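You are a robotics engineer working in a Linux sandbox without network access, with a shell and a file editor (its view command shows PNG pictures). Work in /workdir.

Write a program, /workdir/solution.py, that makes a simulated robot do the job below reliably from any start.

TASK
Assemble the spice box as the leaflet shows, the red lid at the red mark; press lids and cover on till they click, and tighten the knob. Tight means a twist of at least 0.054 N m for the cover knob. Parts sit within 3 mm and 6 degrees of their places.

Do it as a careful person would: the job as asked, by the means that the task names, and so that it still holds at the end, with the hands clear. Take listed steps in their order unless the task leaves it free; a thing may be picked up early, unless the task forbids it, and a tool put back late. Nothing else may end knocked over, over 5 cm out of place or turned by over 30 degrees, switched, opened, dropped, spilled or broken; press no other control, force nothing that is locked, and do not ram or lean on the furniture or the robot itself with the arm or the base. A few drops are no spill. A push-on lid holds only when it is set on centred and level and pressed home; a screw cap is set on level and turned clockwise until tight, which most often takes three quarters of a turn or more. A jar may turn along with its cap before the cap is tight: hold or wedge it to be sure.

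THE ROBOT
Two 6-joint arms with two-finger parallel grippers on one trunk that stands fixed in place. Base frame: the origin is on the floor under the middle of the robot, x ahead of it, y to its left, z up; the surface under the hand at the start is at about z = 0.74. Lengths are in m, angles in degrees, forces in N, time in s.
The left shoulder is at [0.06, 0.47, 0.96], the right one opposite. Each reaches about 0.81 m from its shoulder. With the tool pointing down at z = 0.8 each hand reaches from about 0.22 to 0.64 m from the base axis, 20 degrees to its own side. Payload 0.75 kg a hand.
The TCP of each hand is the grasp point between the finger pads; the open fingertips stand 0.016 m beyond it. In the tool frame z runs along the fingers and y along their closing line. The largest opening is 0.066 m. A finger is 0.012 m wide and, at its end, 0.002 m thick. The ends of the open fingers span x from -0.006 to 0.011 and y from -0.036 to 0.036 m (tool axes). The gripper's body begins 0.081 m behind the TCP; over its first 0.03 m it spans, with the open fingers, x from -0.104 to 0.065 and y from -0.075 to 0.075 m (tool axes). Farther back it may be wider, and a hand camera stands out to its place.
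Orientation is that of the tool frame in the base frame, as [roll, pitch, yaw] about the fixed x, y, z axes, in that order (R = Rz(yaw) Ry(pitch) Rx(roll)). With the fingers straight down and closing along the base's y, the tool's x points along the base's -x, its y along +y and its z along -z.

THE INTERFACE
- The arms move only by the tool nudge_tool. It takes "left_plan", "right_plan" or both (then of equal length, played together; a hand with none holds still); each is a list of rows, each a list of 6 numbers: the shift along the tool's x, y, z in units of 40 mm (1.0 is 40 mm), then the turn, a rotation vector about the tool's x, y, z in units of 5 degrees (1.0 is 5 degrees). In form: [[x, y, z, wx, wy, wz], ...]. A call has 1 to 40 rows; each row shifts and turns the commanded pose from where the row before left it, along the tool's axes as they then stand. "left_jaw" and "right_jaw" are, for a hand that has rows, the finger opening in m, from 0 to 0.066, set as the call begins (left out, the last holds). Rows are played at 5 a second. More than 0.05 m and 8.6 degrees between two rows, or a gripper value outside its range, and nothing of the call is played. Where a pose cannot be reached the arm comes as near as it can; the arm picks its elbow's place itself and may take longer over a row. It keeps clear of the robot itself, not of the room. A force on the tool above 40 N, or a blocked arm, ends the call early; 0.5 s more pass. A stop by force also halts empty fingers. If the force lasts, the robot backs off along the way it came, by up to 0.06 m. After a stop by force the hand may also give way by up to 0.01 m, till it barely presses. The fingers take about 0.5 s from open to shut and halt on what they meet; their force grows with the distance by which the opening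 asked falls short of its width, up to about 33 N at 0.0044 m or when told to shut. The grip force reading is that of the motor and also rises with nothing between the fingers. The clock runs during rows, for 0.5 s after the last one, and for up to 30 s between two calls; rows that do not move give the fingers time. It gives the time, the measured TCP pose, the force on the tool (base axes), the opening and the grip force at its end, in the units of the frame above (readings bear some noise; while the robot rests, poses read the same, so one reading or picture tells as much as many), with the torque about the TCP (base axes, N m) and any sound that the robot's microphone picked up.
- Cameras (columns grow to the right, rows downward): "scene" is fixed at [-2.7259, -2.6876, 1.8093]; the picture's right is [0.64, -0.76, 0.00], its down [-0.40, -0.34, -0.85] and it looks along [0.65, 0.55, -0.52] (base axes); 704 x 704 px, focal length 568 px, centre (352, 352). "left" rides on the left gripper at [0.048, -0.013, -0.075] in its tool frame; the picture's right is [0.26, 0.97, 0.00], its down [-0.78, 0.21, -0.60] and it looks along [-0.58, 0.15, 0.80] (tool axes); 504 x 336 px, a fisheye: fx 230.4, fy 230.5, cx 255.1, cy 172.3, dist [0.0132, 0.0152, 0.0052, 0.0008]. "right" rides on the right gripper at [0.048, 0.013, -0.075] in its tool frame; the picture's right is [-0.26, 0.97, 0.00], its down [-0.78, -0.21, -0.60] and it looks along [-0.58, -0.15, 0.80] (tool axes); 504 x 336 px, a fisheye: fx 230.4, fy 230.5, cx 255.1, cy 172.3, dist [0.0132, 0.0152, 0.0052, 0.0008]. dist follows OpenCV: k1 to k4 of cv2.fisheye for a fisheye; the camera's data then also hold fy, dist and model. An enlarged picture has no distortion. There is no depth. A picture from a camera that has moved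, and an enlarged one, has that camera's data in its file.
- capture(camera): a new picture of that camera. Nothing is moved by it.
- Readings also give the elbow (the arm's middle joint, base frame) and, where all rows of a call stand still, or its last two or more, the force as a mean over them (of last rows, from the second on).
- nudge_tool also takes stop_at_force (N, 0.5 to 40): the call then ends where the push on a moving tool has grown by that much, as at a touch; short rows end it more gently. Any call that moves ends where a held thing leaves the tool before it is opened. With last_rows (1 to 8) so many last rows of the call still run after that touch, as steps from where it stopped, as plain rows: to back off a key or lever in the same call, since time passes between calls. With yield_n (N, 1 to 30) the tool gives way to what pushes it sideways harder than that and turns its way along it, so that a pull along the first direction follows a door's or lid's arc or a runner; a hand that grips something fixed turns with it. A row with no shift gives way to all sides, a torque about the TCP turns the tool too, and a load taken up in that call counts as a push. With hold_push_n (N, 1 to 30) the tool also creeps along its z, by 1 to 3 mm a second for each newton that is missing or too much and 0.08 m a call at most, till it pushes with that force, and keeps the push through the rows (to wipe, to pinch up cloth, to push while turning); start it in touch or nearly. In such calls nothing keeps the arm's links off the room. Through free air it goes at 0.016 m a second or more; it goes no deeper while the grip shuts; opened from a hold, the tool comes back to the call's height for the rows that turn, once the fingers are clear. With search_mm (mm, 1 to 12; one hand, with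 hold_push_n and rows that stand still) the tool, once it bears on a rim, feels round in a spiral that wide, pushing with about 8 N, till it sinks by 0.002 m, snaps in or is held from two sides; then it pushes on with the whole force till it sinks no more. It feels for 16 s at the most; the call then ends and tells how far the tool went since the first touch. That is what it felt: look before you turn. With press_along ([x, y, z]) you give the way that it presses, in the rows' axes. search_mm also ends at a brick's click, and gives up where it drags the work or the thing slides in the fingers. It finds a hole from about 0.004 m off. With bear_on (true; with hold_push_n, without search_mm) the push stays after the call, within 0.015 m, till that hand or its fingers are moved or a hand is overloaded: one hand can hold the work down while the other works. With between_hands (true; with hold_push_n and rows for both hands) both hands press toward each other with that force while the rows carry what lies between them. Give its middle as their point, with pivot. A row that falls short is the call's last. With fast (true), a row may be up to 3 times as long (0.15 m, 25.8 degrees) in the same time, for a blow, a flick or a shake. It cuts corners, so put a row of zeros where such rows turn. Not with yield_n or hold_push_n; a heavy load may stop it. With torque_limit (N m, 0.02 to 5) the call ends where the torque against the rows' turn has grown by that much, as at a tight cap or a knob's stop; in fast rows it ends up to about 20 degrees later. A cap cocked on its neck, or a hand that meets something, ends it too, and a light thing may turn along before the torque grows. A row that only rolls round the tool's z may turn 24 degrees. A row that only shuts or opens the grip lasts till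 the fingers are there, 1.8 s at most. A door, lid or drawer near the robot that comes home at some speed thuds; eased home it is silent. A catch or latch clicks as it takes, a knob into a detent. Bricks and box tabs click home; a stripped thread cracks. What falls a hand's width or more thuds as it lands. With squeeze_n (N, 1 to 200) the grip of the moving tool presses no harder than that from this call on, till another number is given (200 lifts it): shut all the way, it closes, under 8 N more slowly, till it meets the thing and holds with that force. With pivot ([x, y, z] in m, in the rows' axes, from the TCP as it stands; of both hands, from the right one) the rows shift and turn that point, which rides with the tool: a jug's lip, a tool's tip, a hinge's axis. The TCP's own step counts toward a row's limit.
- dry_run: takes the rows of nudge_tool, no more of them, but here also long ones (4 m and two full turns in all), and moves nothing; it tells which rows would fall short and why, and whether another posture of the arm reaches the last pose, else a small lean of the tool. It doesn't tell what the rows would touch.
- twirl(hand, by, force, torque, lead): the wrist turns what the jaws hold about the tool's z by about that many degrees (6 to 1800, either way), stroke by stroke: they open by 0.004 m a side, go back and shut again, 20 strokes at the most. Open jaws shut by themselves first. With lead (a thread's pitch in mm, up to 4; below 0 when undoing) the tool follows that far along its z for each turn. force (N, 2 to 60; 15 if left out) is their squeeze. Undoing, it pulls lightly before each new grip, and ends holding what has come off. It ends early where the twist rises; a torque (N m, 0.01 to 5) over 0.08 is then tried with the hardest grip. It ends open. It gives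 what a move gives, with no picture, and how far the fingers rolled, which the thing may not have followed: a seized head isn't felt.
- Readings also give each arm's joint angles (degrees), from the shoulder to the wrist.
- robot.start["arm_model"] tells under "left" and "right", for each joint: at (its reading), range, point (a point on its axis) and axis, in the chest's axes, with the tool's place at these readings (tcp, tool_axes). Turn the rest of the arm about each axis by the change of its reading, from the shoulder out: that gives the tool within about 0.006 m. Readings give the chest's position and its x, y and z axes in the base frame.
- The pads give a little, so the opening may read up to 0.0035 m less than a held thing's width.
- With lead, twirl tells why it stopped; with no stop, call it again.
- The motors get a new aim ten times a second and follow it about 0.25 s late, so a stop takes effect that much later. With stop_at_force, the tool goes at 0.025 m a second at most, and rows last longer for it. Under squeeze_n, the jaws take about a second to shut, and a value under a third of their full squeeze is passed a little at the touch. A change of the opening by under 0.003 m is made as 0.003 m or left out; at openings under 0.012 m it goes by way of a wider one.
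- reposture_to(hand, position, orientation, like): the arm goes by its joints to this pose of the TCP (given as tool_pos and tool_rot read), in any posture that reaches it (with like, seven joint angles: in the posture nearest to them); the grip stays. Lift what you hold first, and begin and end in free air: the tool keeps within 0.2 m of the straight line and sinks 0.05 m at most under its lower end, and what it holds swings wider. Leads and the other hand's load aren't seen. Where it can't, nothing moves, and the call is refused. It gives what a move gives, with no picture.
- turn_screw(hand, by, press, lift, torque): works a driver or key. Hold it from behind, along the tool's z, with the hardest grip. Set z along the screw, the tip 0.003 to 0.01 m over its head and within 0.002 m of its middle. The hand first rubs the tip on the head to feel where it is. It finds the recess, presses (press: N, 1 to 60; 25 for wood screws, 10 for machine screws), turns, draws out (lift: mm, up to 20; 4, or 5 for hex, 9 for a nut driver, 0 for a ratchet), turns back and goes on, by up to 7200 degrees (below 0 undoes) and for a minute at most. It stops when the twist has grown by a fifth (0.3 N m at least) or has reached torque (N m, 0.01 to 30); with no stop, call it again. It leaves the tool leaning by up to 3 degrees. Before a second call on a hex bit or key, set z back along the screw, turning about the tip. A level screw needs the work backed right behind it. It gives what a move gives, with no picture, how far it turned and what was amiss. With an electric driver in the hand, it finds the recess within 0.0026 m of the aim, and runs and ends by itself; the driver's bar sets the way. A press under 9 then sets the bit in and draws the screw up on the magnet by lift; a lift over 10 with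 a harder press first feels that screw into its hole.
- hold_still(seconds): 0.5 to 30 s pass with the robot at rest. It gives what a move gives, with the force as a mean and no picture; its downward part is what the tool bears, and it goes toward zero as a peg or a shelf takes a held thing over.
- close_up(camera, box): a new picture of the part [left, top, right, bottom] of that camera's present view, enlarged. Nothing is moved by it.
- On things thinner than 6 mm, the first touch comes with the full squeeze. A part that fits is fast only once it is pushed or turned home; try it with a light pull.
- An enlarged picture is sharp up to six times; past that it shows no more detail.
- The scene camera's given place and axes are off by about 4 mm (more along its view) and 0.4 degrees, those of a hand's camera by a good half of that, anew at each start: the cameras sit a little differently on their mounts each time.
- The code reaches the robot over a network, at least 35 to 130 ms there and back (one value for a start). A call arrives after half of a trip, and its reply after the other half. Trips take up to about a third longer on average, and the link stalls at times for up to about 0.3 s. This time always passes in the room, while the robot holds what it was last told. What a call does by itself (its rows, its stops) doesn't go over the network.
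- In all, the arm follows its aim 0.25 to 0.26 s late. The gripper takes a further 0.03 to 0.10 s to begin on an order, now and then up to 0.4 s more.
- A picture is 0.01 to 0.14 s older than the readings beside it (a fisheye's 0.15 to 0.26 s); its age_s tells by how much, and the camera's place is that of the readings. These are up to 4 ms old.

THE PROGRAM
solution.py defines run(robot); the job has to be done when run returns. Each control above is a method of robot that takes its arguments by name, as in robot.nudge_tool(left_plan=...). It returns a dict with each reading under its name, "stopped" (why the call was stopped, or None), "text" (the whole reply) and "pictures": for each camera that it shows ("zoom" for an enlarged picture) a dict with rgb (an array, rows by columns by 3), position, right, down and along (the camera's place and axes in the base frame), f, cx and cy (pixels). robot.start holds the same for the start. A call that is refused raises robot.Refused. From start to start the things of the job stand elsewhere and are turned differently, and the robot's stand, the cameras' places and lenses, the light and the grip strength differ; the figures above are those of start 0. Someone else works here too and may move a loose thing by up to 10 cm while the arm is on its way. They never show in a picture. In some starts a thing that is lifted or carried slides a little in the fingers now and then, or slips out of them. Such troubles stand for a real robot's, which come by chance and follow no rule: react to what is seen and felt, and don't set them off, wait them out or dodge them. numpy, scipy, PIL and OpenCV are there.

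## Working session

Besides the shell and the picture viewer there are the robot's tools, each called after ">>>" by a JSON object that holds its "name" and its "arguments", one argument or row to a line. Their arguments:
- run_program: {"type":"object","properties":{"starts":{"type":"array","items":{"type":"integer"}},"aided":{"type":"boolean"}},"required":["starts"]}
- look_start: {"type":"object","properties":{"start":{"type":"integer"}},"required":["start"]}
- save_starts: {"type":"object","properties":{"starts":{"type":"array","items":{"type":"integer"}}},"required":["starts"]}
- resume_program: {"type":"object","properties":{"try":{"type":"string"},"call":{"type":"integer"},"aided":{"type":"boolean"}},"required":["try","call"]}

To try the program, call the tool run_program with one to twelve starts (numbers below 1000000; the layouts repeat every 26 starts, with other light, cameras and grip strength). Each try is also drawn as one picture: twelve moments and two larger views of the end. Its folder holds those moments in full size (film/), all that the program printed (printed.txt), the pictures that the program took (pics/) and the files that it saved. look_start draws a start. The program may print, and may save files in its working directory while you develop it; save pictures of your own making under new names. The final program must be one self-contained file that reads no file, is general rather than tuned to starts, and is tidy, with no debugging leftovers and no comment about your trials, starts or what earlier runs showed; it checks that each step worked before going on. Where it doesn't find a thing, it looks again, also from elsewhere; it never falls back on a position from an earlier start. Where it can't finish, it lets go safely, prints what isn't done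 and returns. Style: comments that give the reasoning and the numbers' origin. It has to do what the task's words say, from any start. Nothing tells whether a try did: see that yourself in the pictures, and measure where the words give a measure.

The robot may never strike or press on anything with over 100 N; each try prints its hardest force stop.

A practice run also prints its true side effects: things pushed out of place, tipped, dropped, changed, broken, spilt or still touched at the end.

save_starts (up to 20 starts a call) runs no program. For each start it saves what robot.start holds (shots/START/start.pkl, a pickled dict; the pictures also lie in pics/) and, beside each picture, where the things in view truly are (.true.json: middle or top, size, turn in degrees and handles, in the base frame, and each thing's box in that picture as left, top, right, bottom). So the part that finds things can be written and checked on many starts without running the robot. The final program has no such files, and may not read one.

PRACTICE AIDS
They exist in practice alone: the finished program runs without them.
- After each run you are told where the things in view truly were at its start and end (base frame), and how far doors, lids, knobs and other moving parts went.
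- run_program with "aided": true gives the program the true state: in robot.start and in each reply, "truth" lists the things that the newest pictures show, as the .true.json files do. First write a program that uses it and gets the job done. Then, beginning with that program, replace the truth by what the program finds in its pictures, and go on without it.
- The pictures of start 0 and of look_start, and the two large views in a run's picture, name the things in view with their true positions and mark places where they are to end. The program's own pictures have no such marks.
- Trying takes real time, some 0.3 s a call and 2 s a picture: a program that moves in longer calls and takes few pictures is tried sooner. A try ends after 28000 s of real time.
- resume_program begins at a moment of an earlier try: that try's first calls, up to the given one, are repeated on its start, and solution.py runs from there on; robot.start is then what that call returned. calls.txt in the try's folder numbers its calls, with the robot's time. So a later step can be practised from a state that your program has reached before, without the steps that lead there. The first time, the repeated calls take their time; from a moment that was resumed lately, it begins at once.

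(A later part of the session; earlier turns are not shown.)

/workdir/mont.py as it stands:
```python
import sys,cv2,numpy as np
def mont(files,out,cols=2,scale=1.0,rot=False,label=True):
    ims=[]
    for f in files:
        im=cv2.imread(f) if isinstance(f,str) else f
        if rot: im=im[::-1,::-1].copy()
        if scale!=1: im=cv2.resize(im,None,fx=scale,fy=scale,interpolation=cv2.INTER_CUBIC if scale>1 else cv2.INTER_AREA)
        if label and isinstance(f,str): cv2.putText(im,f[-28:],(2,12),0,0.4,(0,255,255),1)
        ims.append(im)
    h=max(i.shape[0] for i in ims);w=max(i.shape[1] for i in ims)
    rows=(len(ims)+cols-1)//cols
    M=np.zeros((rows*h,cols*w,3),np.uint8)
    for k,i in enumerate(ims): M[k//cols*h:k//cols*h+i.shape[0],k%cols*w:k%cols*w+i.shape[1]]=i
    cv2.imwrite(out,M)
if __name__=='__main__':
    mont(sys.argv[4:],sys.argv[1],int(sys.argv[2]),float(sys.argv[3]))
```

>>> {"name": "run_program", "arguments": {
  "starts": [0,1,7],
  "aided": true
}}

```text
start 0: the program ran to its end; ended at 92 s after 87 calls; force stops 0; side effects: none; picture: runs/005_start0/film.png
truly, at the start (base frame, m): spice tin middle [0.406, 0.014, 0.756], turned -91.0 degrees; spice cup middle [0.331, 0.172, 0.762], turned 104.0 degrees; spice cup middle [0.476, 0.222, 0.762], turned 6.0 degrees; spice cup middle [0.561, 0.364, 0.762], turned -8.0 degrees; spice cup middle [0.244, 0.273, 0.762], turned -89.0 degrees; spice cup middle [0.244, 0.171, 0.762], turned 20.0 degrees; spice cup middle [0.326, 0.284, 0.762], turned 157.0 degrees; spice cup middle [0.454, 0.296, 0.762], turned 158.0 degrees; red cup lid middle [0.594, -0.09, 0.751], turned -41.0 degrees; yellow cup lid middle [0.558, 0.164, 0.751], turned -93.0 degrees; green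 cup lid middle [0.624, -0.289, 0.751], turned -92.0 degrees; black cup lid middle [0.557, -0.007, 0.751], turned -91.0 degrees; white cup lid middle [0.575, 0.282, 0.751], turned -89.0 degrees; blue cup lid middle [0.596, 0.088, 0.751], turned -79.0 degrees; orange cup lid middle [0.575, -0.182, 0.751], turned -147.0 degrees; clear cover middle [0.386, -0.227, 0.777], turned -86.0 degrees
truly, at the end (base frame, m): spice tin middle [0.406, 0.014, 0.756], turned -91.0 degrees; spice cup middle [0.331, 0.172, 0.762], turned 104.0 degrees; spice cup middle [0.476, 0.222, 0.762], turned 6.0 degrees; spice cup middle [0.561, 0.364, 0.762], turned -8.0 degrees; spice cup middle [0.454, 0.296, 0.762], turned 158.0 degrees; red cup lid middle [0.594, -0.09, 0.751], turned -41.0 degrees; yellow cup lid middle [0.558, 0.164, 0.751], turned -93.0 degrees; green cup lid middle [0.624, -0.289, 0.751], turned -92.0 degrees; black cup lid middle [0.557, -0.007, 0.751], turned -91.0 degrees; white cup lid middle [0.575, 0.282, 0.751], turned -89.0 degrees; blue cup lid middle [0.596, 0.088, 0.751], turned -79.0 degrees; orange cup lid middle [0.575, -0.182, 0.751], turned -147.0 degrees; clear cover middle [0.386, -0.227, 0.777], turned -86.0 degrees; cover knob middle [0.543, -0.269, 0.753], turned 24.0 degrees; drum handle middle [0.395, 0.52, 0.778], turned -90.0 degrees; ribbed board middle [0.425, 0.52, 0.748], turned -90.0 degrees
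7] [0.9, 1.2, 0.5] [58.4, 38.8, 0.0, 65.3, -0.1, 76.6, 21.7]
right go [ 0.36 -0.47  0.96] err [-183.6   24.8   25.9] [  0.9  -0.1 -17.5] [1.7, 1.4, 1.9] [10.6, -47.6, 0.0, 141.5, 0.8, 85.7, 28.1]
   #61 nudge_tool: None | left hand out of reach, approached as far as the arm can: row 12 (row 12: the arm is stretched; short by 0.004 m and 1.0 degrees)
left go [0.406 0.014 0.96 ] err [ 2.2  5.4 -4.5] [1.1 0.1 1. ] [-3.0, 3.8, -1.0] [52.5, 57.2, 0.0, 16.7, -0.6, 107.0, 0.5]
   #62 capture: None | taken
left go [0.3818 0.0459 0.92  ] err [  0.6   6.8 -10.7] [1.5 0.4 0.7] [5.4, -6.5, -0.2] [52.5, 39.3, 0.0, 59.5, -0.6, 82.7, 0.5]
   #64 capture: None | taken
left go [0.3818 0.0459 0.86  ] err [2.9 3.8 4.5] [ 0.2 -0.6  0.6] [0.6, 0.0, 1.9] [52.6, 41.1, 0.0, 64.9, -0.6, 73.8, 0.5]
   #66 capture: None | taken
left go [0.3939 0.0299 0.82  ] err [-0.1  7.4 -0.4] [ 0.8 -0.1  0.5] [-4.5, 5.8, 1.2] [52.6, 48.5, 0.0, 60.0, -0.6, 72.2, 0.5]
   #68 capture: None | taken
left go [0.406 0.014 0.86 ] err [  1.1   6.3 -13.1] [1.6 0.4 0.5] [3.9, -6.5, -1.1] [52.6, 40.8, 0.0, 70.1, -0.8, 55.6, 0.5]
   #70 capture: None | taken
left go [ 0.4362 -0.0258  0.86  ] err [ 0.7  7.7 -0.9] [ 1.  -0.   0.5] [-4.1, 5.4, 0.5] [52.6, 43.7, 0.0, 64.7, -1.0, 47.5, 0.6]
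   #72 capture: None | taken
left go [ 0.4821 -0.0036  0.83  ] err [3.3 7.3 6.6] [ 0.3 -0.6  0.6] [1.6, 0.6, 2.9] [47.9, 45.4, 0.0, 68.0, -1.2, 36.5, 0.7]
   #74 capture: None | taken
left go [ 0.4024 -0.064   0.83  ] err [ 2.3  8.1 -1.3] [ 1.  -0.3  0.6] [-3.0, 5.4, 0.9] [57.0, 46.0, 0.0, 68.1, -1.4, 36.6, 0.9]
   #76 capture: None | taken
left go [0.406 0.014 0.83 ] err [ -1.    6.4 -10.7] [1.8 0.5 0.4] [4.2, -4.3, -1.5] [52.8, 36.3, 0.0, 88.5, -1.7, 26.9, 1.4]
   #78 capture: None | taken
left go [0.3818 0.0459 0.88  ] err [-0.9  4.7 -0.4] [ 0.7 -0.7  0. ] [-3.4, 4.8, -1.3] [52.9, 39.8, 0.0, 64.4, -1.0, 76.0, 30.4]
   #80 capture: None | taken
left go [0.3818 0.0459 0.88  ] err [-0.3  4.  -0.8] [ 0.7 -0.3  0.7] [-3.0, 3.2, 0.0] [52.8, 40.2, 0.0, 63.7, -0.7, 76.6, -29.1]
   #82 capture: None | taken
left go [0.3818 0.0459 0.88  ] err [-0.4  4.4 -1. ] [ 0.8 -0.2  0.7] [-3.5, 4.9, 0.3] [52.8, 40.2, 0.0, 63.7, -0.7, 76.7, -59.1]
   #84 capture: None | taken
left go [0.3818 0.0459 0.86  ] err [1.1 2.8 1.5] [ 0.4 -0.6  0.1] [0.8, -1.0, 2.0] [52.8, 41.4, 0.0, 65.0, -0.7, 73.7, 0.3]
   #86 capture: None | taken
left go [0.36 0.47 0.96] err [-1.8  1.9 -2.5] [-0.3  0.2  0.6] [2.7, -0.1, -0.2] [-0.6, -7.7, 0.0, 118.8, 0.4, 69.1, -0.1]

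start 1: the program ran to its end; ended at 92 s after 87 calls; force stops 0; side effects: none; picture: runs/005_start1/film.png
truly, at the start (base frame, m): spice tin middle [0.391, 0.001, 0.756], turned -88.0 degrees; spice cup middle [0.353, 0.209, 0.762], turned 95.0 degrees; spice cup middle [0.371, 0.295, 0.762], turned -122.0 degrees; spice cup middle [0.509, 0.354, 0.762], turned -157.0 degrees; spice cup middle [0.276, 0.264, 0.762], turned -107.0 degrees; spice cup middle [0.423, 0.383, 0.762], turned -57.0 degrees; spice cup middle [0.613, 0.34, 0.762], turned 67.0 degrees; spice cup middle [0.478, 0.162, 0.762], turned 47.0 degrees; red cup lid middle [0.55, -0.071, 0.751], turned 81.0 degrees; black cup lid middle [0.557, 0.012, 0.751], turned -12.0 degrees; white cup lid middle [0.504, 0.26, 0.751], turned -9.0 degrees; blue cup lid middle [0.574, 0.097, 0.751], turned -71.0 degrees; orange cup lid middle [0.575, -0.148, 0.751], turned -95.0 degrees; clear cover middle [0.405, -0.245, 0.777], turned -91.0 degrees; cover knob middle [0.603, -0.219, 0.753], turned 67.0 degrees; drum handle middle [0.395, 0.52, 0.778], turned -90.0 degrees
truly, at the end (base frame, m): spice tin middle [0.333, 0.025, 0.756], turned -89.0 degrees; spice cup middle [0.353, 0.209, 0.762], turned 95.0 degrees; spice cup middle [0.371, 0.295, 0.762], turned -122.0 degrees; spice cup middle [0.613, 0.34, 0.762], turned 67.0 degrees; spice cup middle [0.478, 0.162, 0.762], turned 47.0 degrees; red cup lid middle [0.55, -0.071, 0.751], turned 81.0 degrees; yellow cup lid middle [0.573, 0.185, 0.751], turned -83.0 degrees; green cup lid middle [0.597, -0.32, 0.751], turned 26.0 degrees; black cup lid middle [0.557, 0.012, 0.751], turned -12.0 degrees; white cup lid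 middle [0.504, 0.26, 0.751], turned -9.0 degrees; blue cup lid middle [0.574, 0.097, 0.751], turned -71.0 degrees; orange cup lid middle [0.575, -0.148, 0.751], turned -95.0 degrees; clear cover middle [0.405, -0.245, 0.777], turned -91.0 degrees; cover knob middle [0.603, -0.219, 0.753], turned 67.0 degrees; drum handle middle [0.395, 0.52, 0.778], turned -90.0 degrees; short rubber pad middle [0.455, 0.52, 0.757], turned -90.0 degrees
-4.3] [0.3, -0.6, -0.5] [55.4, 41.4, 0.0, 65.3, 0.0, 73.5, 4.8]
right go [ 0.36 -0.47  0.96] err [-38.4   4.4  -2. ] [ 0.9  0.6 -4. ] [1.9, -0.7, -0.4] [0.2, -14.4, 0.0, 125.4, 1.0, 69.5, 3.8]
   #61 nudge_tool: None | left hand out of reach, approached as far as the arm can: row 12 (row 12: the arm is stretched; short by 0.003 m and 0.0 degrees)
left go [0.391 0.001 0.96 ] err [-0.2  4.1 -1.7] [ 0.7 -0.3  0.6] [-2.1, 3.1, 0.5] [54.8, 57.8, 0.0, 15.1, -0.7, 107.6, 0.4]
   #62 capture: None | taken
left go [0.3679 0.0337 0.92  ] err [ -0.3   4.5 -12.9] [1.5 0.2 0.4] [4.6, -6.7, 0.1] [54.8, 39.9, 0.0, 58.7, -0.7, 82.7, 0.5]
   #64 capture: None | taken
left go [0.3679 0.0337 0.86  ] err [0.1 4.4 3.5] [ 0.2 -0.7  0.4] [0.2, -0.8, 1.5] [54.8, 41.0, 0.0, 65.3, -0.7, 73.5, 0.5]
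   #66 capture: None | taken
left go [0.3795 0.0173 0.82  ] err [-1.   6.7 -1.9] [ 0.9 -0.2  0.3] [-4.9, 6.1, -0.3] [54.7, 49.0, 0.0, 59.3, -0.7, 72.4, 0.4]
   #68 capture: None | taken
left go [0.391 0.001 0.86 ] err [ -1.    6.8 -13. ] [1.5 0.3 0.3] [2.6, -4.7, -2.0] [54.7, 40.7, 0.0, 70.3, -0.9, 55.5, 0.5]
   #70 capture: None | taken
left go [ 0.4198 -0.0399  0.86  ] err [ 1.1  6.2 -1.8] [ 1.2 -0.3  0.2] [-4.5, 6.3, 0.1] [54.6, 44.3, 0.0, 63.6, -1.1, 47.9, 0.4]
   #72 capture: None | taken
left go [ 0.4664 -0.0192  0.83  ] err [1.7 4.5 4.8] [ 0.5 -0.7  0.1] [0.5, -0.6, 2.7] [50.1, 46.1, 0.0, 66.9, -1.2, 36.8, 0.5]
   #74 capture: None | taken
left go [ 0.3847 -0.0769  0.83  ] err [ 2.8  6.9 -4.6] [ 1.  -0.   0.5] [-2.7, 5.5, 0.8] [58.9, 46.9, 0.0, 67.0, -0.8, 37.0, 0.4]
   #76 capture: None | taken
left go [0.391 0.001 0.83 ] err [  0.3   3.7 -14.1] [1.6 0.  0.1] [3.2, -4.4, -2.4] [54.8, 37.3, 0.0, 87.5, -1.9, 26.6, 1.4]
   #78 capture: None | taken
left go [0.3679 0.0337 0.88  ] err [-1.3  5.8 -2.5] [ 0.6 -0.4 -0.3] [-3.9, 5.0, 0.0] [54.8, 40.1, 0.0, 64.1, -0.7, 76.0, 29.9]
   #80 capture: None | taken
left go [0.3679 0.0337 0.88  ] err [-0.1  4.1 -1.6] [ 0.6 -0.3  0.7] [-1.1, 1.7, 0.6] [54.8, 40.6, 0.0, 63.1, -0.7, 76.6, -29.2]
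   #82 capture: None | taken
left go [0.3679 0.0337 0.88  ] err [ 0.3  3.3 -1.2] [ 0.5 -0.4  0.5] [-1.3, 0.8, 0.6] [54.8, 40.6, 0.0, 62.9, -0.7, 76.7, -59.4]
   #84 capture: None | taken
left go [0.3679 0.0337 0.86  ] err [1.1 3.4 0.2] [ 0.5 -0.5 -0. ] [-1.2, 2.8, 1.7] [54.8, 41.8, 0.0, 64.5, -0.8, 73.9, 0.1]
   #86 capture: None | taken
left go [0.36 0.47 0.96] err [-4.1 -0.2 -2.3] [-0.5  0.9  0.3] [0.8, -0.4, -1.9] [-0.3, -7.6, 0.0, 118.8, 0.5, 69.8, -0.2]

start 7: the program ran to its end; ended at 93 s after 87 calls; force stops 0; side effects: none; picture: runs/005_start7/film.png
truly, at the start (base frame, m): spice tin middle [0.388, 0.009, 0.756], turned -97.0 degrees; spice cup middle [0.312, 0.187, 0.762], turned 71.0 degrees; spice cup middle [0.41, 0.297, 0.762], turned -75.0 degrees; spice cup middle [0.495, 0.183, 0.762], turned -35.0 degrees; spice cup middle [0.393, 0.174, 0.762], turned -80.0 degrees; spice cup middle [0.309, 0.39, 0.762], turned -92.0 degrees; spice cup middle [0.68, 0.265, 0.762], turned -150.0 degrees; spice cup middle [0.433, 0.383, 0.762], turned 161.0 degrees; red cup lid middle [0.56, -0.075, 0.751], turned -81.0 degrees; yellow cup lid middle [0.585, 0.183, 0.751], turned -37.0 degrees; green cup lid middle [0.616, -0.276, 0.751], turned -177.0 degrees; black cup lid middle [0.576, 0.012, 0.751], turned 31.0 degrees; white cup lid middle [0.537, 0.33, 0.751], turned -167.0 degrees; blue cup lid middle [0.587, 0.099, 0.751], turned -97.0 degrees; orange cup lid middle [0.56, -0.175, 0.751], turned -177.0 degrees; clear cover middle [0.401, -0.234, 0.777], turned -89.0 degrees
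truly, at the end (base frame, m): spice tin middle [0.388, 0.009, 0.756], turned -97.0 degrees; spice cup middle [0.312, 0.187, 0.762], turned 71.0 degrees; spice cup middle [0.41, 0.297, 0.762], turned -75.0 degrees; spice cup middle [0.495, 0.183, 0.762], turned -35.0 degrees; spice cup middle [0.393, 0.174, 0.762], turned -80.0 degrees; spice cup middle [0.309, 0.39, 0.762], turned -92.0 degrees; spice cup middle [0.68, 0.265, 0.762], turned -150.0 degrees; spice cup middle [0.433, 0.383, 0.762], turned 161.0 degrees; red cup lid middle [0.56, -0.075, 0.751], turned -81.0 degrees; yellow cup lid middle [0.585, 0.183, 0.751], turned -37.0 degrees; green cup lid middle [0.616, -0.276, 0.751], turned -177.0 degrees; black cup lid middle [0.576, 0.012, 0.751], turned 31.0 degrees; white cup lid middle [0.537, 0.33, 0.751], turned -167.0 degrees; blue cup lid middle [0.587, 0.099, 0.751], turned -97.0 degrees; orange cup lid middle [0.56, -0.175, 0.751], turned -177.0 degrees; clear cover middle [0.401, -0.234, 0.777], turned -89.0 degrees
.6] [-0.4  0.  -7.6] [2.0, 1.6, 0.6] [56.1, 40.9, 0.0, 65.1, -0.1, 74.4, 8.1]
right go [ 0.3654 -0.024   0.86  ] err [-11.   -7.8   5.6] [-0.5  0.2 -7.6] [-0.6, 0.4, -0.5] [56.1, 40.9, 0.0, 65.1, -0.1, 74.6, 8.1]
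right go [ 0.36 -0.47  0.96] err [-66.3  -1.5   4.3] [ 0.9 -0.1 -7.3] [3.0, 0.3, 0.0] [-1.2, -20.7, 0.0, 129.7, 1.0, 70.9, 5.7]
left go [0.388 0.009 0.96 ] err [ 2.   1.4 -0.6] [ 0.6 -0.   0.5] [-5.1, 6.9, -2.2] [54.5, 52.5, 0.0, 25.2, -0.4, 102.8, 0.2]
   #62 capture: None | taken
left go [0.3648 0.0416 0.92  ] err [  2.6   1.3 -10.3] [1.3 0.4 0.4] [5.5, -7.3, 0.2] [54.4, 38.8, 0.0, 60.2, -0.5, 82.3, 0.2]
   #64 capture: None | taken
left go [0.3648 0.0416 0.86  ] err [3.  1.  2.5] [ 0.  -0.6  0.3] [-0.6, -0.2, 1.8] [54.4, 40.2, 0.0, 66.9, -0.5, 72.6, 0.2]
   #66 capture: None | taken
left go [0.3764 0.0253 0.82  ] err [ 0.8  4.4 -1.7] [ 0.8 -0.1  0.3] [-4.2, 5.7, 1.3] [54.4, 47.7, 0.0, 61.7, -0.5, 71.2, 0.2]
   #68 capture: None | taken
left go [0.388 0.009 0.86 ] err [  2.1   3.1 -12.9] [1.6 0.4 0.1] [4.3, -6.0, -1.8] [54.4, 40.1, 0.0, 71.4, -0.6, 55.1, 0.2]
   #70 capture: None | taken
left go [ 0.417  -0.0317  0.86  ] err [ 1.4  4.3 -3.8] [1.2 0.1 0.3] [-3.0, 4.6, 1.5] [54.4, 43.2, 0.0, 66.2, -0.8, 46.7, 0.3]
   #72 capture: None | taken
left go [ 0.4635 -0.0109  0.83  ] err [2.3 1.4 2. ] [ 0.3 -0.3  0.1] [0.9, -0.8, 1.9] [49.8, 45.3, 0.0, 69.1, -0.5, 35.7, 0.1]
   #74 capture: None | taken
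left go [ 0.382  -0.0689  0.83  ] err [ 0.7  2.4 -4.3] [ 0.9 -0.3  0. ] [-1.8, 5.6, -0.1] [59.1, 45.7, 0.0, 69.3, -1.0, 35.6, 0.4]
   #76 capture: None | taken
left go [0.388 0.009 0.83 ] err [  0.2   0.4 -11.5] [ 1.6  0.  -0.3] [4.1, -4.5, -1.9] [54.8, 36.1, 0.0, 89.3, -1.6, 26.0, 0.8]
   #78 capture: None | taken
left go [0.3648 0.0416 0.88  ] err [-1.   0.2 -2.1] [ 0.8 -0.5 -0.6] [-3.7, 5.5, -0.3] [55.0, 39.4, 0.0, 65.4, -0.8, 75.6, 29.9]
   #80 capture: None | taken
left go [0.3648 0.0416 0.88  ] err [ 0.3  0.5 -2.2] [ 0.7 -0.4  0.2] [-1.0, 3.1, 0.4] [54.8, 39.4, 0.0, 65.4, -0.8, 75.6, -29.5]
   #82 capture: None | taken
left go [0.3648 0.0416 0.88  ] err [-0.   0.8 -2.1] [ 0.8 -0.2 -0. ] [-2.9, 3.1, -0.1] [54.8, 39.4, 0.0, 65.3, -0.7, 75.8, -59.7]
   #84 capture: None | taken
left go [0.3648 0.0416 0.86  ] err [ 1.2 -0.6  0.6] [ 0.5 -0.5 -0.8] [-0.2, -1.3, 1.3] [54.8, 40.7, 0.0, 66.4, -0.7, 73.0, -0.5]
   #86 capture: None | taken
left go [0.36 0.47 0.96] err [-0.7 -1.4 -3.3] [-0.4  0.8 -0.1] [1.6, -0.1, -2.1] [0.0, -7.0, 0.0, 118.2, 0.5, 69.6, -0.3]
```

```bash
cd /workdir; ls runs/005_start0; grep -v capture runs/005_start0/printed.txt | head -50 | cut -c1-170; python3 -c "
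from mont import mont
import glob
f=sorted(glob.glob('runs/005_start0/pics/*_right.png'))[1:13]
mont(f,'v/a.png',3,1.2,True)
"
```

```text
calls.txt
film
film.png
log.pkl
pics
printed.txt
solution.py
   #1 nudge_tool: None | right hand out of reach, approached as far as the arm can: row 7 (row 7: the arm is stretched; short by 0.016 m and 6.0 degrees)
right go [0.406 0.014 0.96 ] err [-39.6 -14.7  25.9] [ -0.4   0.1 -17.8] [-2.0, -3.3, -0.6] [56.9, 55.0, 0.0, 15.1, -0.1, 110.4, 20.2]
right go [ 0.3827 -0.0185  0.92  ] err [-45.6  -7.9  19.3] [ -1.1   0.3 -17.4] [4.5, 6.9, -0.1] [58.0, 36.9, 0.0, 57.9, -0.1, 86.3, 21.0]
right go [ 0.3827 -0.0185  0.86  ] err [-46.1  -7.8  31.8] [  0.4  -0.2 -17.5] [0.9, 0.0, 1.9] [58.1, 37.5, 0.0, 66.1, -0.1, 76.1, 21.2]
right go [ 0.3944 -0.0023  0.82  ] err [-46.3 -14.4  28.9] [ -0.4   0.1 -17.7] [-3.2, -4.7, 0.0] [57.6, 44.0, 0.0, 62.6, -0.1, 73.8, 20.9]
right go [0.406 0.014 0.86 ] err [-37.6 -18.4  17.3] [ -1.2   0.5 -17.6] [4.4, 6.8, -0.4] [58.4, 37.2, 0.0, 70.6, -6.3, 59.6, 24.0]
right go [0.4351 0.0547 0.86  ] err [-33.7 -28.4  25.9] [ -1.    0.2 -16.9] [-4.9, -6.0, 0.0] [58.4, 39.8, 0.0, 66.4, -11.3, 51.7, 26.0]
right go [0.4002 0.0919 0.83  ] err [-16.2 -19.   24.5] [ -1.1   0.4 -17.5] [-3.0, -7.2, 0.6] [62.4, 46.1, 0.0, 62.6, -14.7, 45.2, 29.0]
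right go [0.4816 0.0337 0.83  ] err [-36.9 -40.6  11.9] [ -1.3   0.6 -17.5] [4.4, 5.2, -2.3] [53.7, 41.1, 0.0, 74.6, -16.8, 38.7, 31.7]
right go [0.406 0.014 0.83 ] err [-37.3 -18.5  15.1] [ -1.3   0.4 -17.5] [4.0, 5.6, -1.6] [60.6, 33.3, 0.0, 88.4, -21.4, 33.6, 38.8]
right go [ 0.3827 -0.0185  0.88  ] err [-51.   -8.3  26.1] [ -0.5   0.1 -17.8] [-4.4, -6.5, -0.7] [58.6, 36.8, 0.0, 64.4, -0.1, 79.3, -8.1]
right go [ 0.3827 -0.0185  0.88  ] err [-50.6  -6.9  26.7] [ -0.2   0.  -17. ] [0.3, -0.4, 0.7] [58.5, 36.9, 0.0, 64.2, -0.1, 79.1, 51.1]
right go [ 0.3827 -0.0185  0.88  ] err [-50.5  -6.8  26.5] [ -0.3   0.1 -16.9] [-3.4, -5.4, -0.7] [58.5, 37.0, 0.0, 64.1, 0.0, 79.2, 81.0]
right go [ 0.3827 -0.0185  0.86  ] err [-47.9  -4.5  30.7] [  0.   -0.1 -17.9] [-0.7, -1.4, 1.7] [58.5, 38.2, 0.0, 65.0, -0.1, 76.8, 21.9]
right go [ 0.3833 -0.0177  0.86  ] err [-48.7  -5.5  29. ] [ -0.1  -0.  -17.9] [-2.6, -2.2, 1.3] [58.5, 38.4, 0.0, 65.0, -0.1, 76.8, 21.9]
right go [ 0.3839 -0.0169  0.86  ] err [-49.3  -6.3  28.9] [ -0.1  -0.  -17.9] [-2.2, -3.0, 0.9] [58.5, 38.4, 0.0, 65.0, -0.1, 76.8, 21.9]
right go [ 0.3845 -0.0161  0.86  ] err [-50.3  -8.   26.8] [ -0.6   0.1 -17.8] [-5.4, -5.3, 0.2] [58.4, 38.7, 0.0, 64.9, -0.1, 77.1, 21.8]
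right go [ 0.3851 -0.0153  0.86  ] err [-50.3  -7.9  26.8] [ -0.6   0.1 -17.7] [-3.0, -6.2, -1.1] [58.4, 38.9, 0.0, 64.4, -0.1, 77.3, 21.8]
right go [ 0.3845 -0.0161  0.86  ] err [-49.4  -6.7  26.8] [ -0.5   0.1 -17.7] [-2.0, -1.8, 0.5] [58.4, 39.0, 0.0, 64.4, -0.1, 77.1, 21.8]
right go [ 0.3839 -0.0169  0.86  ] err [-48.2  -5.5  26.7] [ -0.3  -0.  -17.7] [1.3, 2.6, 1.3] [58.4, 39.0, 0.0, 64.4, -0.1, 76.9, 21.8]
right go [ 0.3833 -0.0177  0.86  ] err [-47.6  -4.7  26.5] [ -0.3  -0.  -17.7] [1.7, 2.5, 1.5] [58.4, 39.0, 0.0, 64.4, -0.1, 76.9, 21.8]
right go [ 0.3827 -0.0185  0.86  ] err [-48.   -4.7  24.6] [ -0.6   0.1 -17.7] [1.9, 4.7, 0.9] [58.4, 39.0, 0.0, 64.8, -0.1, 76.8, 21.7]
right go [ 0.3822 -0.0194  0.86  ] err [-47.8  -4.8  23.3] [ -0.7   0.1 -17.7] [2.8, 4.7, 0.4] [58.4, 38.9, 0.0, 65.1, -0.1, 76.7, 21.7]
right go [ 0.3816 -0.0202  0.86  ] err [-48.6  -5.6  20.7] [ -1.    0.3 -17.7] [2.9, 5.5, -0.5] [58.4, 38.9, 0.0, 65.6, -0.1, 76.4, 21.7]
right go [ 0.3827 -0.0185  0.86  ] err [-49.9  -7.7  20.2] [ -1.    0.3 -17.7] [-0.6, 1.1, -1.7] [58.4, 38.9, 0.0, 65.8, -0.1, 76.4, 21.7]
right go [ 0.3819 -0.018   0.86  ] err [-48.7  -8.4  20.3] [ -1.1   0.3 -17.7] [-0.5, -1.7, -0.9] [58.4, 38.9, 0.0, 65.8, -0.1, 76.5, 21.7]
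right go [ 0.3811 -0.0174  0.86  ] err [-47.9  -9.   20.4] [ -1.1   0.3 -17.7] [-0.8, -0.9, -0.9] [58.4, 38.9, 0.0, 65.7, -0.1, 76.5, 21.7]
right go [ 0.3803 -0.0168  0.86  ] err [-47.3  -9.5  21.4] [ -1.2   0.3 -17.7] [-2.7, -4.3, -2.0] [58.4, 38.9, 0.0, 65.5, -0.1, 76.8, 21.7]
right go [ 0.3795 -0.0162  0.86  ] err [-46.2  -9.8  22.3] [ -1.1   0.3 -17.7] [-1.9, -4.7, -1.1] [58.4, 38.9, 0.0, 65.4, -0.1, 76.9, 21.7]
right go [ 0.3803 -0.0168  0.86  ] err [-47.   -9.   22.5] [ -1.1   0.3 -17.7] [-2.9, -3.7, -0.5] [58.4, 38.9, 0.0, 65.3, -0.1, 76.9, 21.7]
right go [ 0.3811 -0.0174  0.86  ] err [-47.5  -8.   22.5] [ -1.    0.3 -17.7] [-0.4, -1.0, 0.5] [58.5, 38.9, 0.0, 65.3, -0.1, 76.8, 21.7]
right go [ 0.3819 -0.018   0.86  ] err [-48.3  -7.4  22.5] [ -1.    0.3 -17.7] [0.3, -0.3, -0.5] [58.5, 38.9, 0.0, 65.3, -0.1, 76.8, 21.7]
right go [ 0.3827 -0.0185  0.86  ] err [-48.8  -6.5  22.5] [ -0.9   0.3 -17.7] [1.9, 3.3, 0.6] [58.5, 38.9, 0.0, 65.3, -0.1, 76.7, 21.7]
right go [ 0.3836 -0.0191  0.86  ] err [-49.7  -5.9  22.5] [ -0.9   0.3 -17.7] [1.0, 2.0, -0.1] [58.5, 38.9, 0.0, 65.3, -0.1, 76.7, 21.7]
right go [ 0.3844 -0.0197  0.86  ] err [-50.5  -5.4  22.6] [ -0.9   0.3 -17.7] [1.1, 2.9, -0.2] [58.5, 38.9, 0.0, 65.4, -0.1, 76.7, 21.7]
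right go [ 0.3827 -0.0185  0.86  ] err [-48.8  -6.6  22.6] [ -0.9   0.2 -17.7] [2.0, 3.2, 0.7] [58.4, 38.9, 0.0, 65.4, -0.1, 76.7, 21.7]
right go [ 0.3827 -0.0185  0.861 ] err [-49.   -7.   21.6] [ -1.    0.3 -17.7] [1.3, 0.6, -0.8] [58.4, 38.9, 0.0, 65.4, -0.1, 76.8, 21.7]
right go [ 0.3827 -0.0185  0.862 ] err [-49.6  -7.8  20.7] [ -1.2   0.3 -17.7] [-0.9, -0.5, -0.6] [58.4, 38.9, 0.0, 65.4, -0.1, 77.0, 21.7]
right go [ 0.3827 -0.0185  0.863 ] err [-50.   -8.4  19.7] [ -1.4   0.4 -17.7] [-1.6, -2.3, -1.1] [58.4, 38.9, 0.0, 65.3, -0.1, 77.3, 21.7]
right go [ 0.3827 -0.0185  0.864 ] err [-49.8  -8.2  19.2] [ -1.4   0.4 -17.7] [-2.8, -3.2, -2.2] [58.4, 38.9, 0.0, 65.2, -0.1, 77.4, 21.7]
right go [ 0.3827 -0.0185  0.863 ] err [-49.7  -8.1  20.6] [ -1.3   0.4 -17.7] [-0.5, 0.4, -1.1] [58.4, 38.9, 0.0, 65.2, -0.1, 77.4, 21.7]
right go [ 0.3827 -0.0185  0.862 ] err [-49.3  -7.6  21.7] [ -1.2   0.3 -17.7] [1.0, 1.7, -0.4] [58.4, 38.8, 0.0, 65.2, -0.1, 77.2, 21.7]
right go [ 0.3827 -0.0185  0.861 ] err [-48.8  -6.7  22.9] [ -0.8   0.2 -17.7] [2.7, 2.9, 0.7] [58.4, 38.8, 0.0, 65.2, -0.1, 76.8, 21.7]
right go [ 0.3827 -0.0185  0.86  ] err [-48.7  -6.6  23.9] [ -0.8   0.2 -17.7] [0.5, 1.0, 0.1] [58.4, 38.8, 0.0, 65.2, -0.1, 76.8, 21.7]
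right go [ 0.3827 -0.0185  0.859 ] err [-48.5  -6.3  24.9] [ -0.7   0.1 -17.7] [0.7, 2.3, -0.4] [58.4, 38.8, 0.0, 65.2, -0.1, 76.7, 21.7]
right go [ 0.3827 -0.0185  0.858 ] err [-48.3  -5.9  25.6] [ -0.6   0.1 -17.7] [1.1, 1.4, 0.8] [58.4, 38.8, 0.0, 65.2, -0.1, 76.5, 21.7]
right go [ 0.3827 -0.0185  0.86  ] err [-48.4  -6.1  23.6] [ -0.6   0.1 -17.7] [0.9, 1.2, 0.5] [58.4, 38.8, 0.0, 65.3, -0.1, 76.6, 21.7]
right go [ 0.36 -0.47  0.96] err [-183.6   24.8   25.9] [  0.9  -0.1 -17.5] [1.7, 1.4, 1.9] [10.6, -47.6, 0.0, 141.5, 0.8, 85.7, 28.1]
   #61 nudge_tool: None | left hand out of reach, approached as far as the arm can: row 12 (row 12: the arm is stretched; short by 0.004 m and 1.0 degrees)
left go [0.406 0.014 0.96 ] err [ 2.2  5.4 -4.5] [1.1 0.1 1. ] [-3.0, 3.8, -1.0] [52.5, 57.2, 0.0, 16.7, -0.6, 107.0, 0.5]
```

View /workdir/v/a.png

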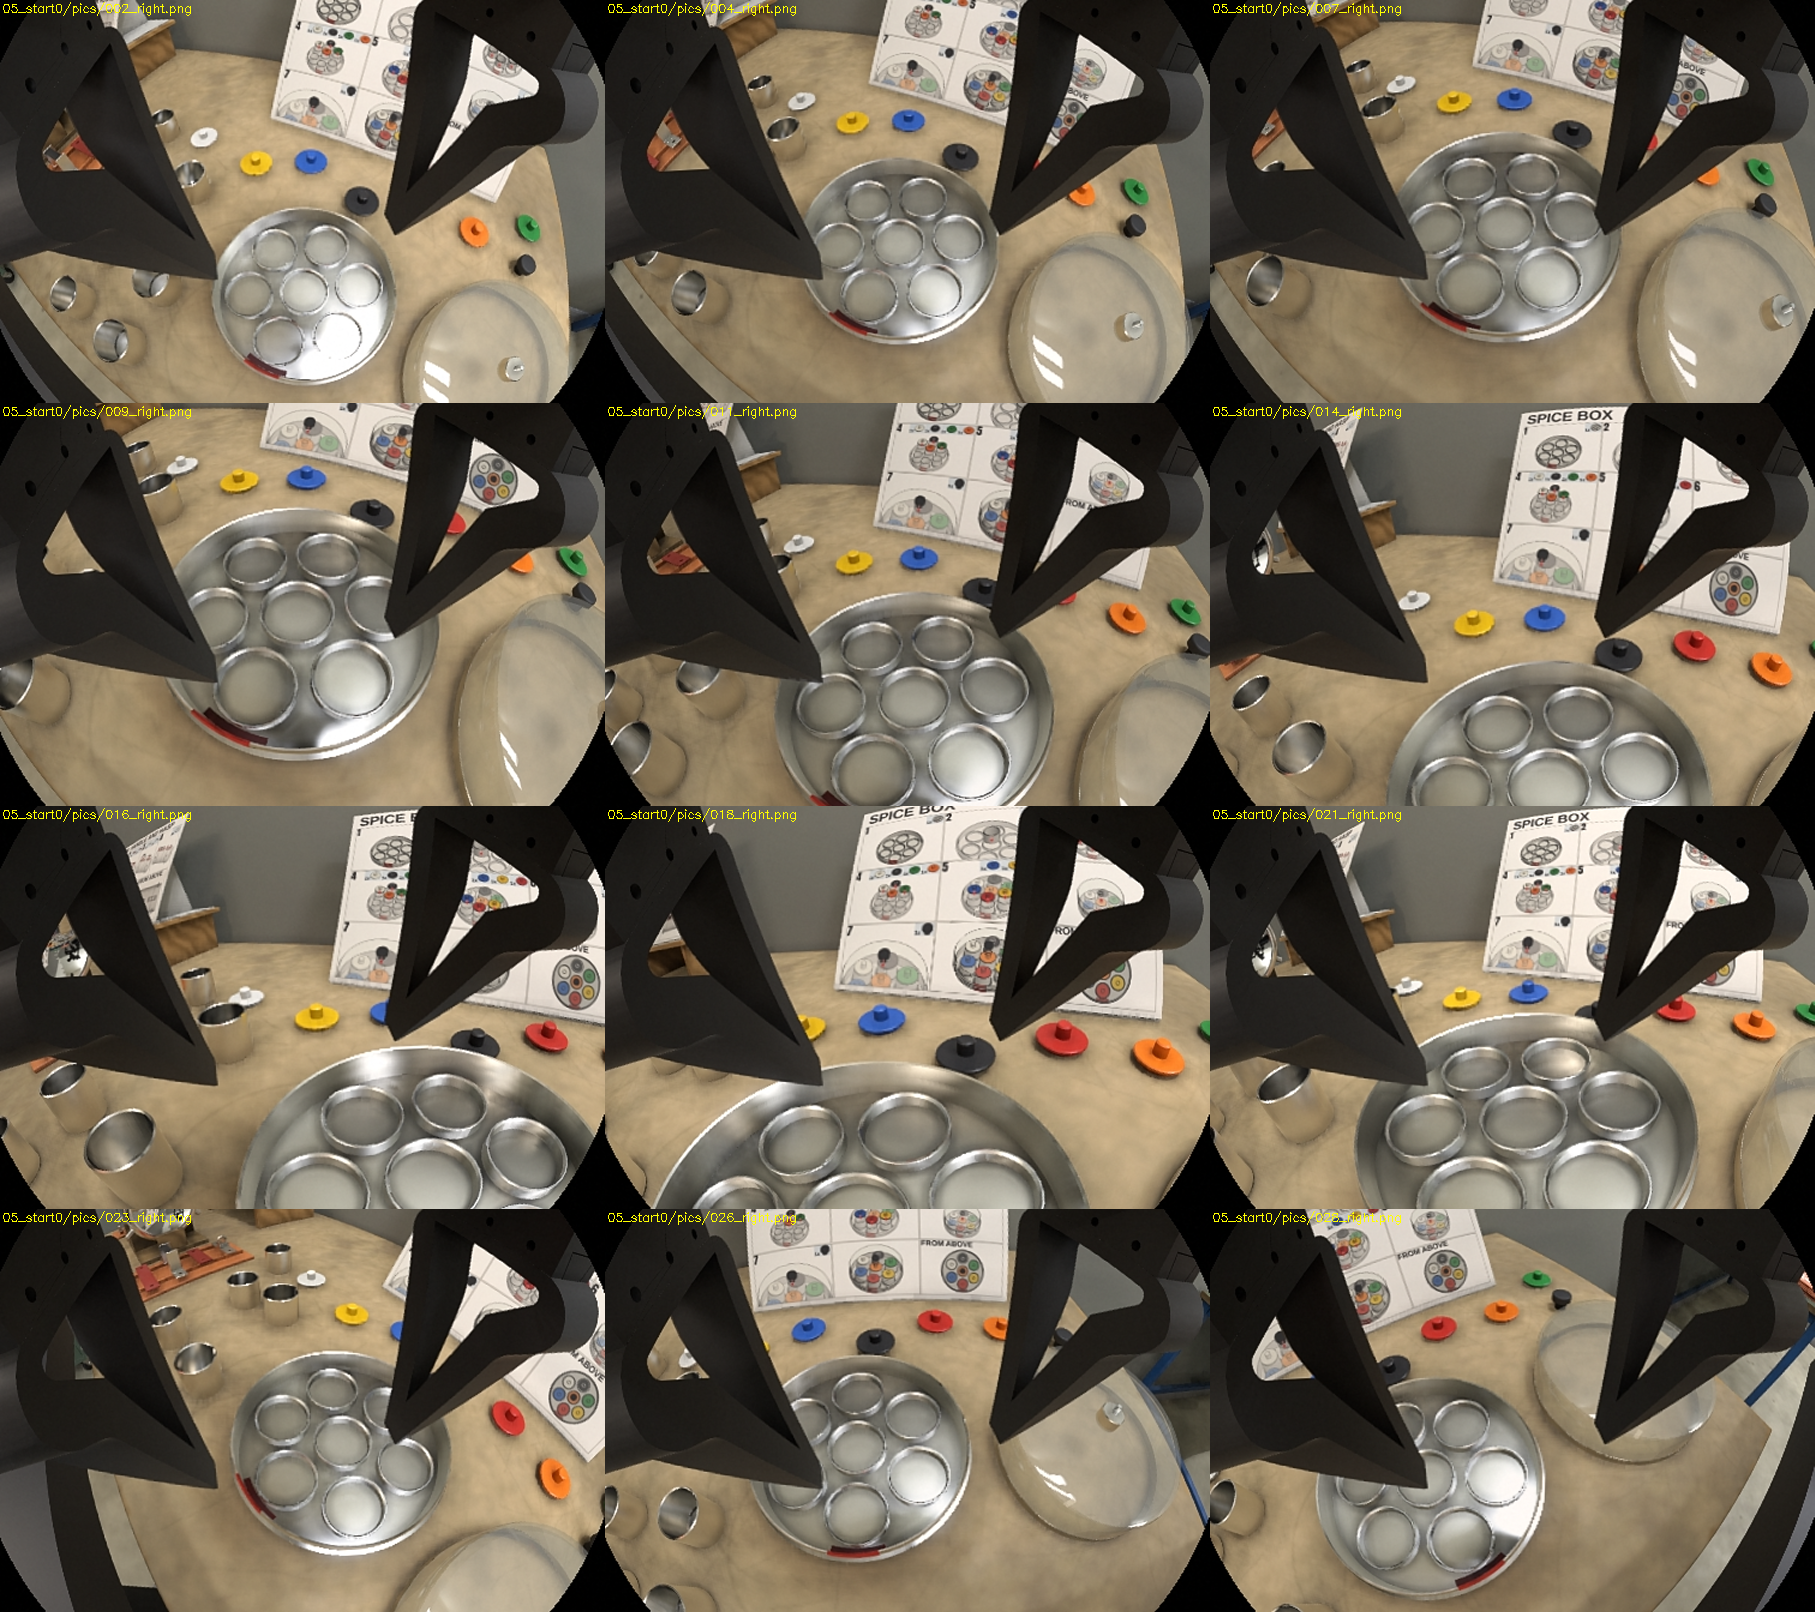

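```bash
cd /workdir; cat > dv.py <<'E'
import numpy as np, cv2, pickle
from scipy.spatial.transform import Rotation as Rot
np.set_printoptions(suppress=True,linewidth=160,precision=4)
def load(d):
    L=pickle.load(open(d+'/log.pkl' if d.startswith('runs') else __import__('glob').glob('runs/'+d+'*')[0]+'/log.pkl','rb'))
    for n,k,r in L:
        for c,p in r['pictures'].items():
            if 'png' in p: p['rgb']=cv2.imdecode(p['png'],1)[:,:,::-1].copy()
    return L
def camR(p):
    M=np.array([p['right'],p['down'],p['along']]).T
    u,s,v=np.linalg.svd(M);return u@v
def proj(p,X):
    X=np.asarray(X,float)
    if 'dist' in p:
        r=np.hypot(X[...,0],X[...,1])+1e-12;t=np.arctan2(r,X[...,2]);k=p['dist'];t2=t*t
        d=t*(1+t2*(k[0]+t2*(k[1]+t2*(k[2]+t2*k[3]))))/r
        return np.stack([p['cx']-.5+p['f']*d*X[...,0],p['cy']-.5+p['fy']*d*X[...,1]],-1)
    return np.stack([p['cx']-.5+p['f']*X[...,0]/X[...,2],p['cy']-.5+p['f']*X[...,1]/X[...,2]],-1)
def circ(c,r,n=72):
    a=np.linspace(0,2*np.pi,n,endpoint=False)
    return np.array(c)+r*np.stack([np.cos(a),np.sin(a),0*a],1)
def draw(im,p,R,t,X,col,s=1):
    uv=proj(p,(X-t)@R)
    for u in uv:
        if abs(u).max()<5000: cv2.circle(im,(int(round(((u[0]+.5)*s-.5)*16)),int(round(((u[1]+.5)*s-.5)*16))),10,col,-1,cv2.LINE_AA,4)
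E
cat > t1.py <<'E'
from dv import *
from mont import mont
ims=[]
for run,idx in (('005_start0',(6,18,66,78)),('005_start7',(6,66))):
  L=load(run)
  for i in idx:
    r=L[i][2];p=list(r['pictures'].values())[0]
    im=cv2.resize(p['rgb'][:,:,::-1],None,fx=2,fy=2,interpolation=cv2.INTER_CUBIC)
    R,t=camR(p),p['position']
    for o in r['truth']:
        c=np.array(o['centre']);c[2]=o['foot_top_z'][1]
        if 'lid' in o['name']: c[2]=0.75
        draw(im,p,R,t,circ(c,o['size'][0]/2),(0,255,0),2)
        if o['name']=='spice tin':
            for k in range(7):
                a=np.radians(o['yaw']+30+60*k);draw(im,p,R,t,circ([c[0]+(k<6)*.064*np.cos(a),c[1]+(k<6)*.064*np.sin(a),.752],.027),(0,0,255),2)
    ims.append(im)
mont(ims,'v/a.png',2,1,True)
E
python3 t1.py
```

```text
(no output)
```

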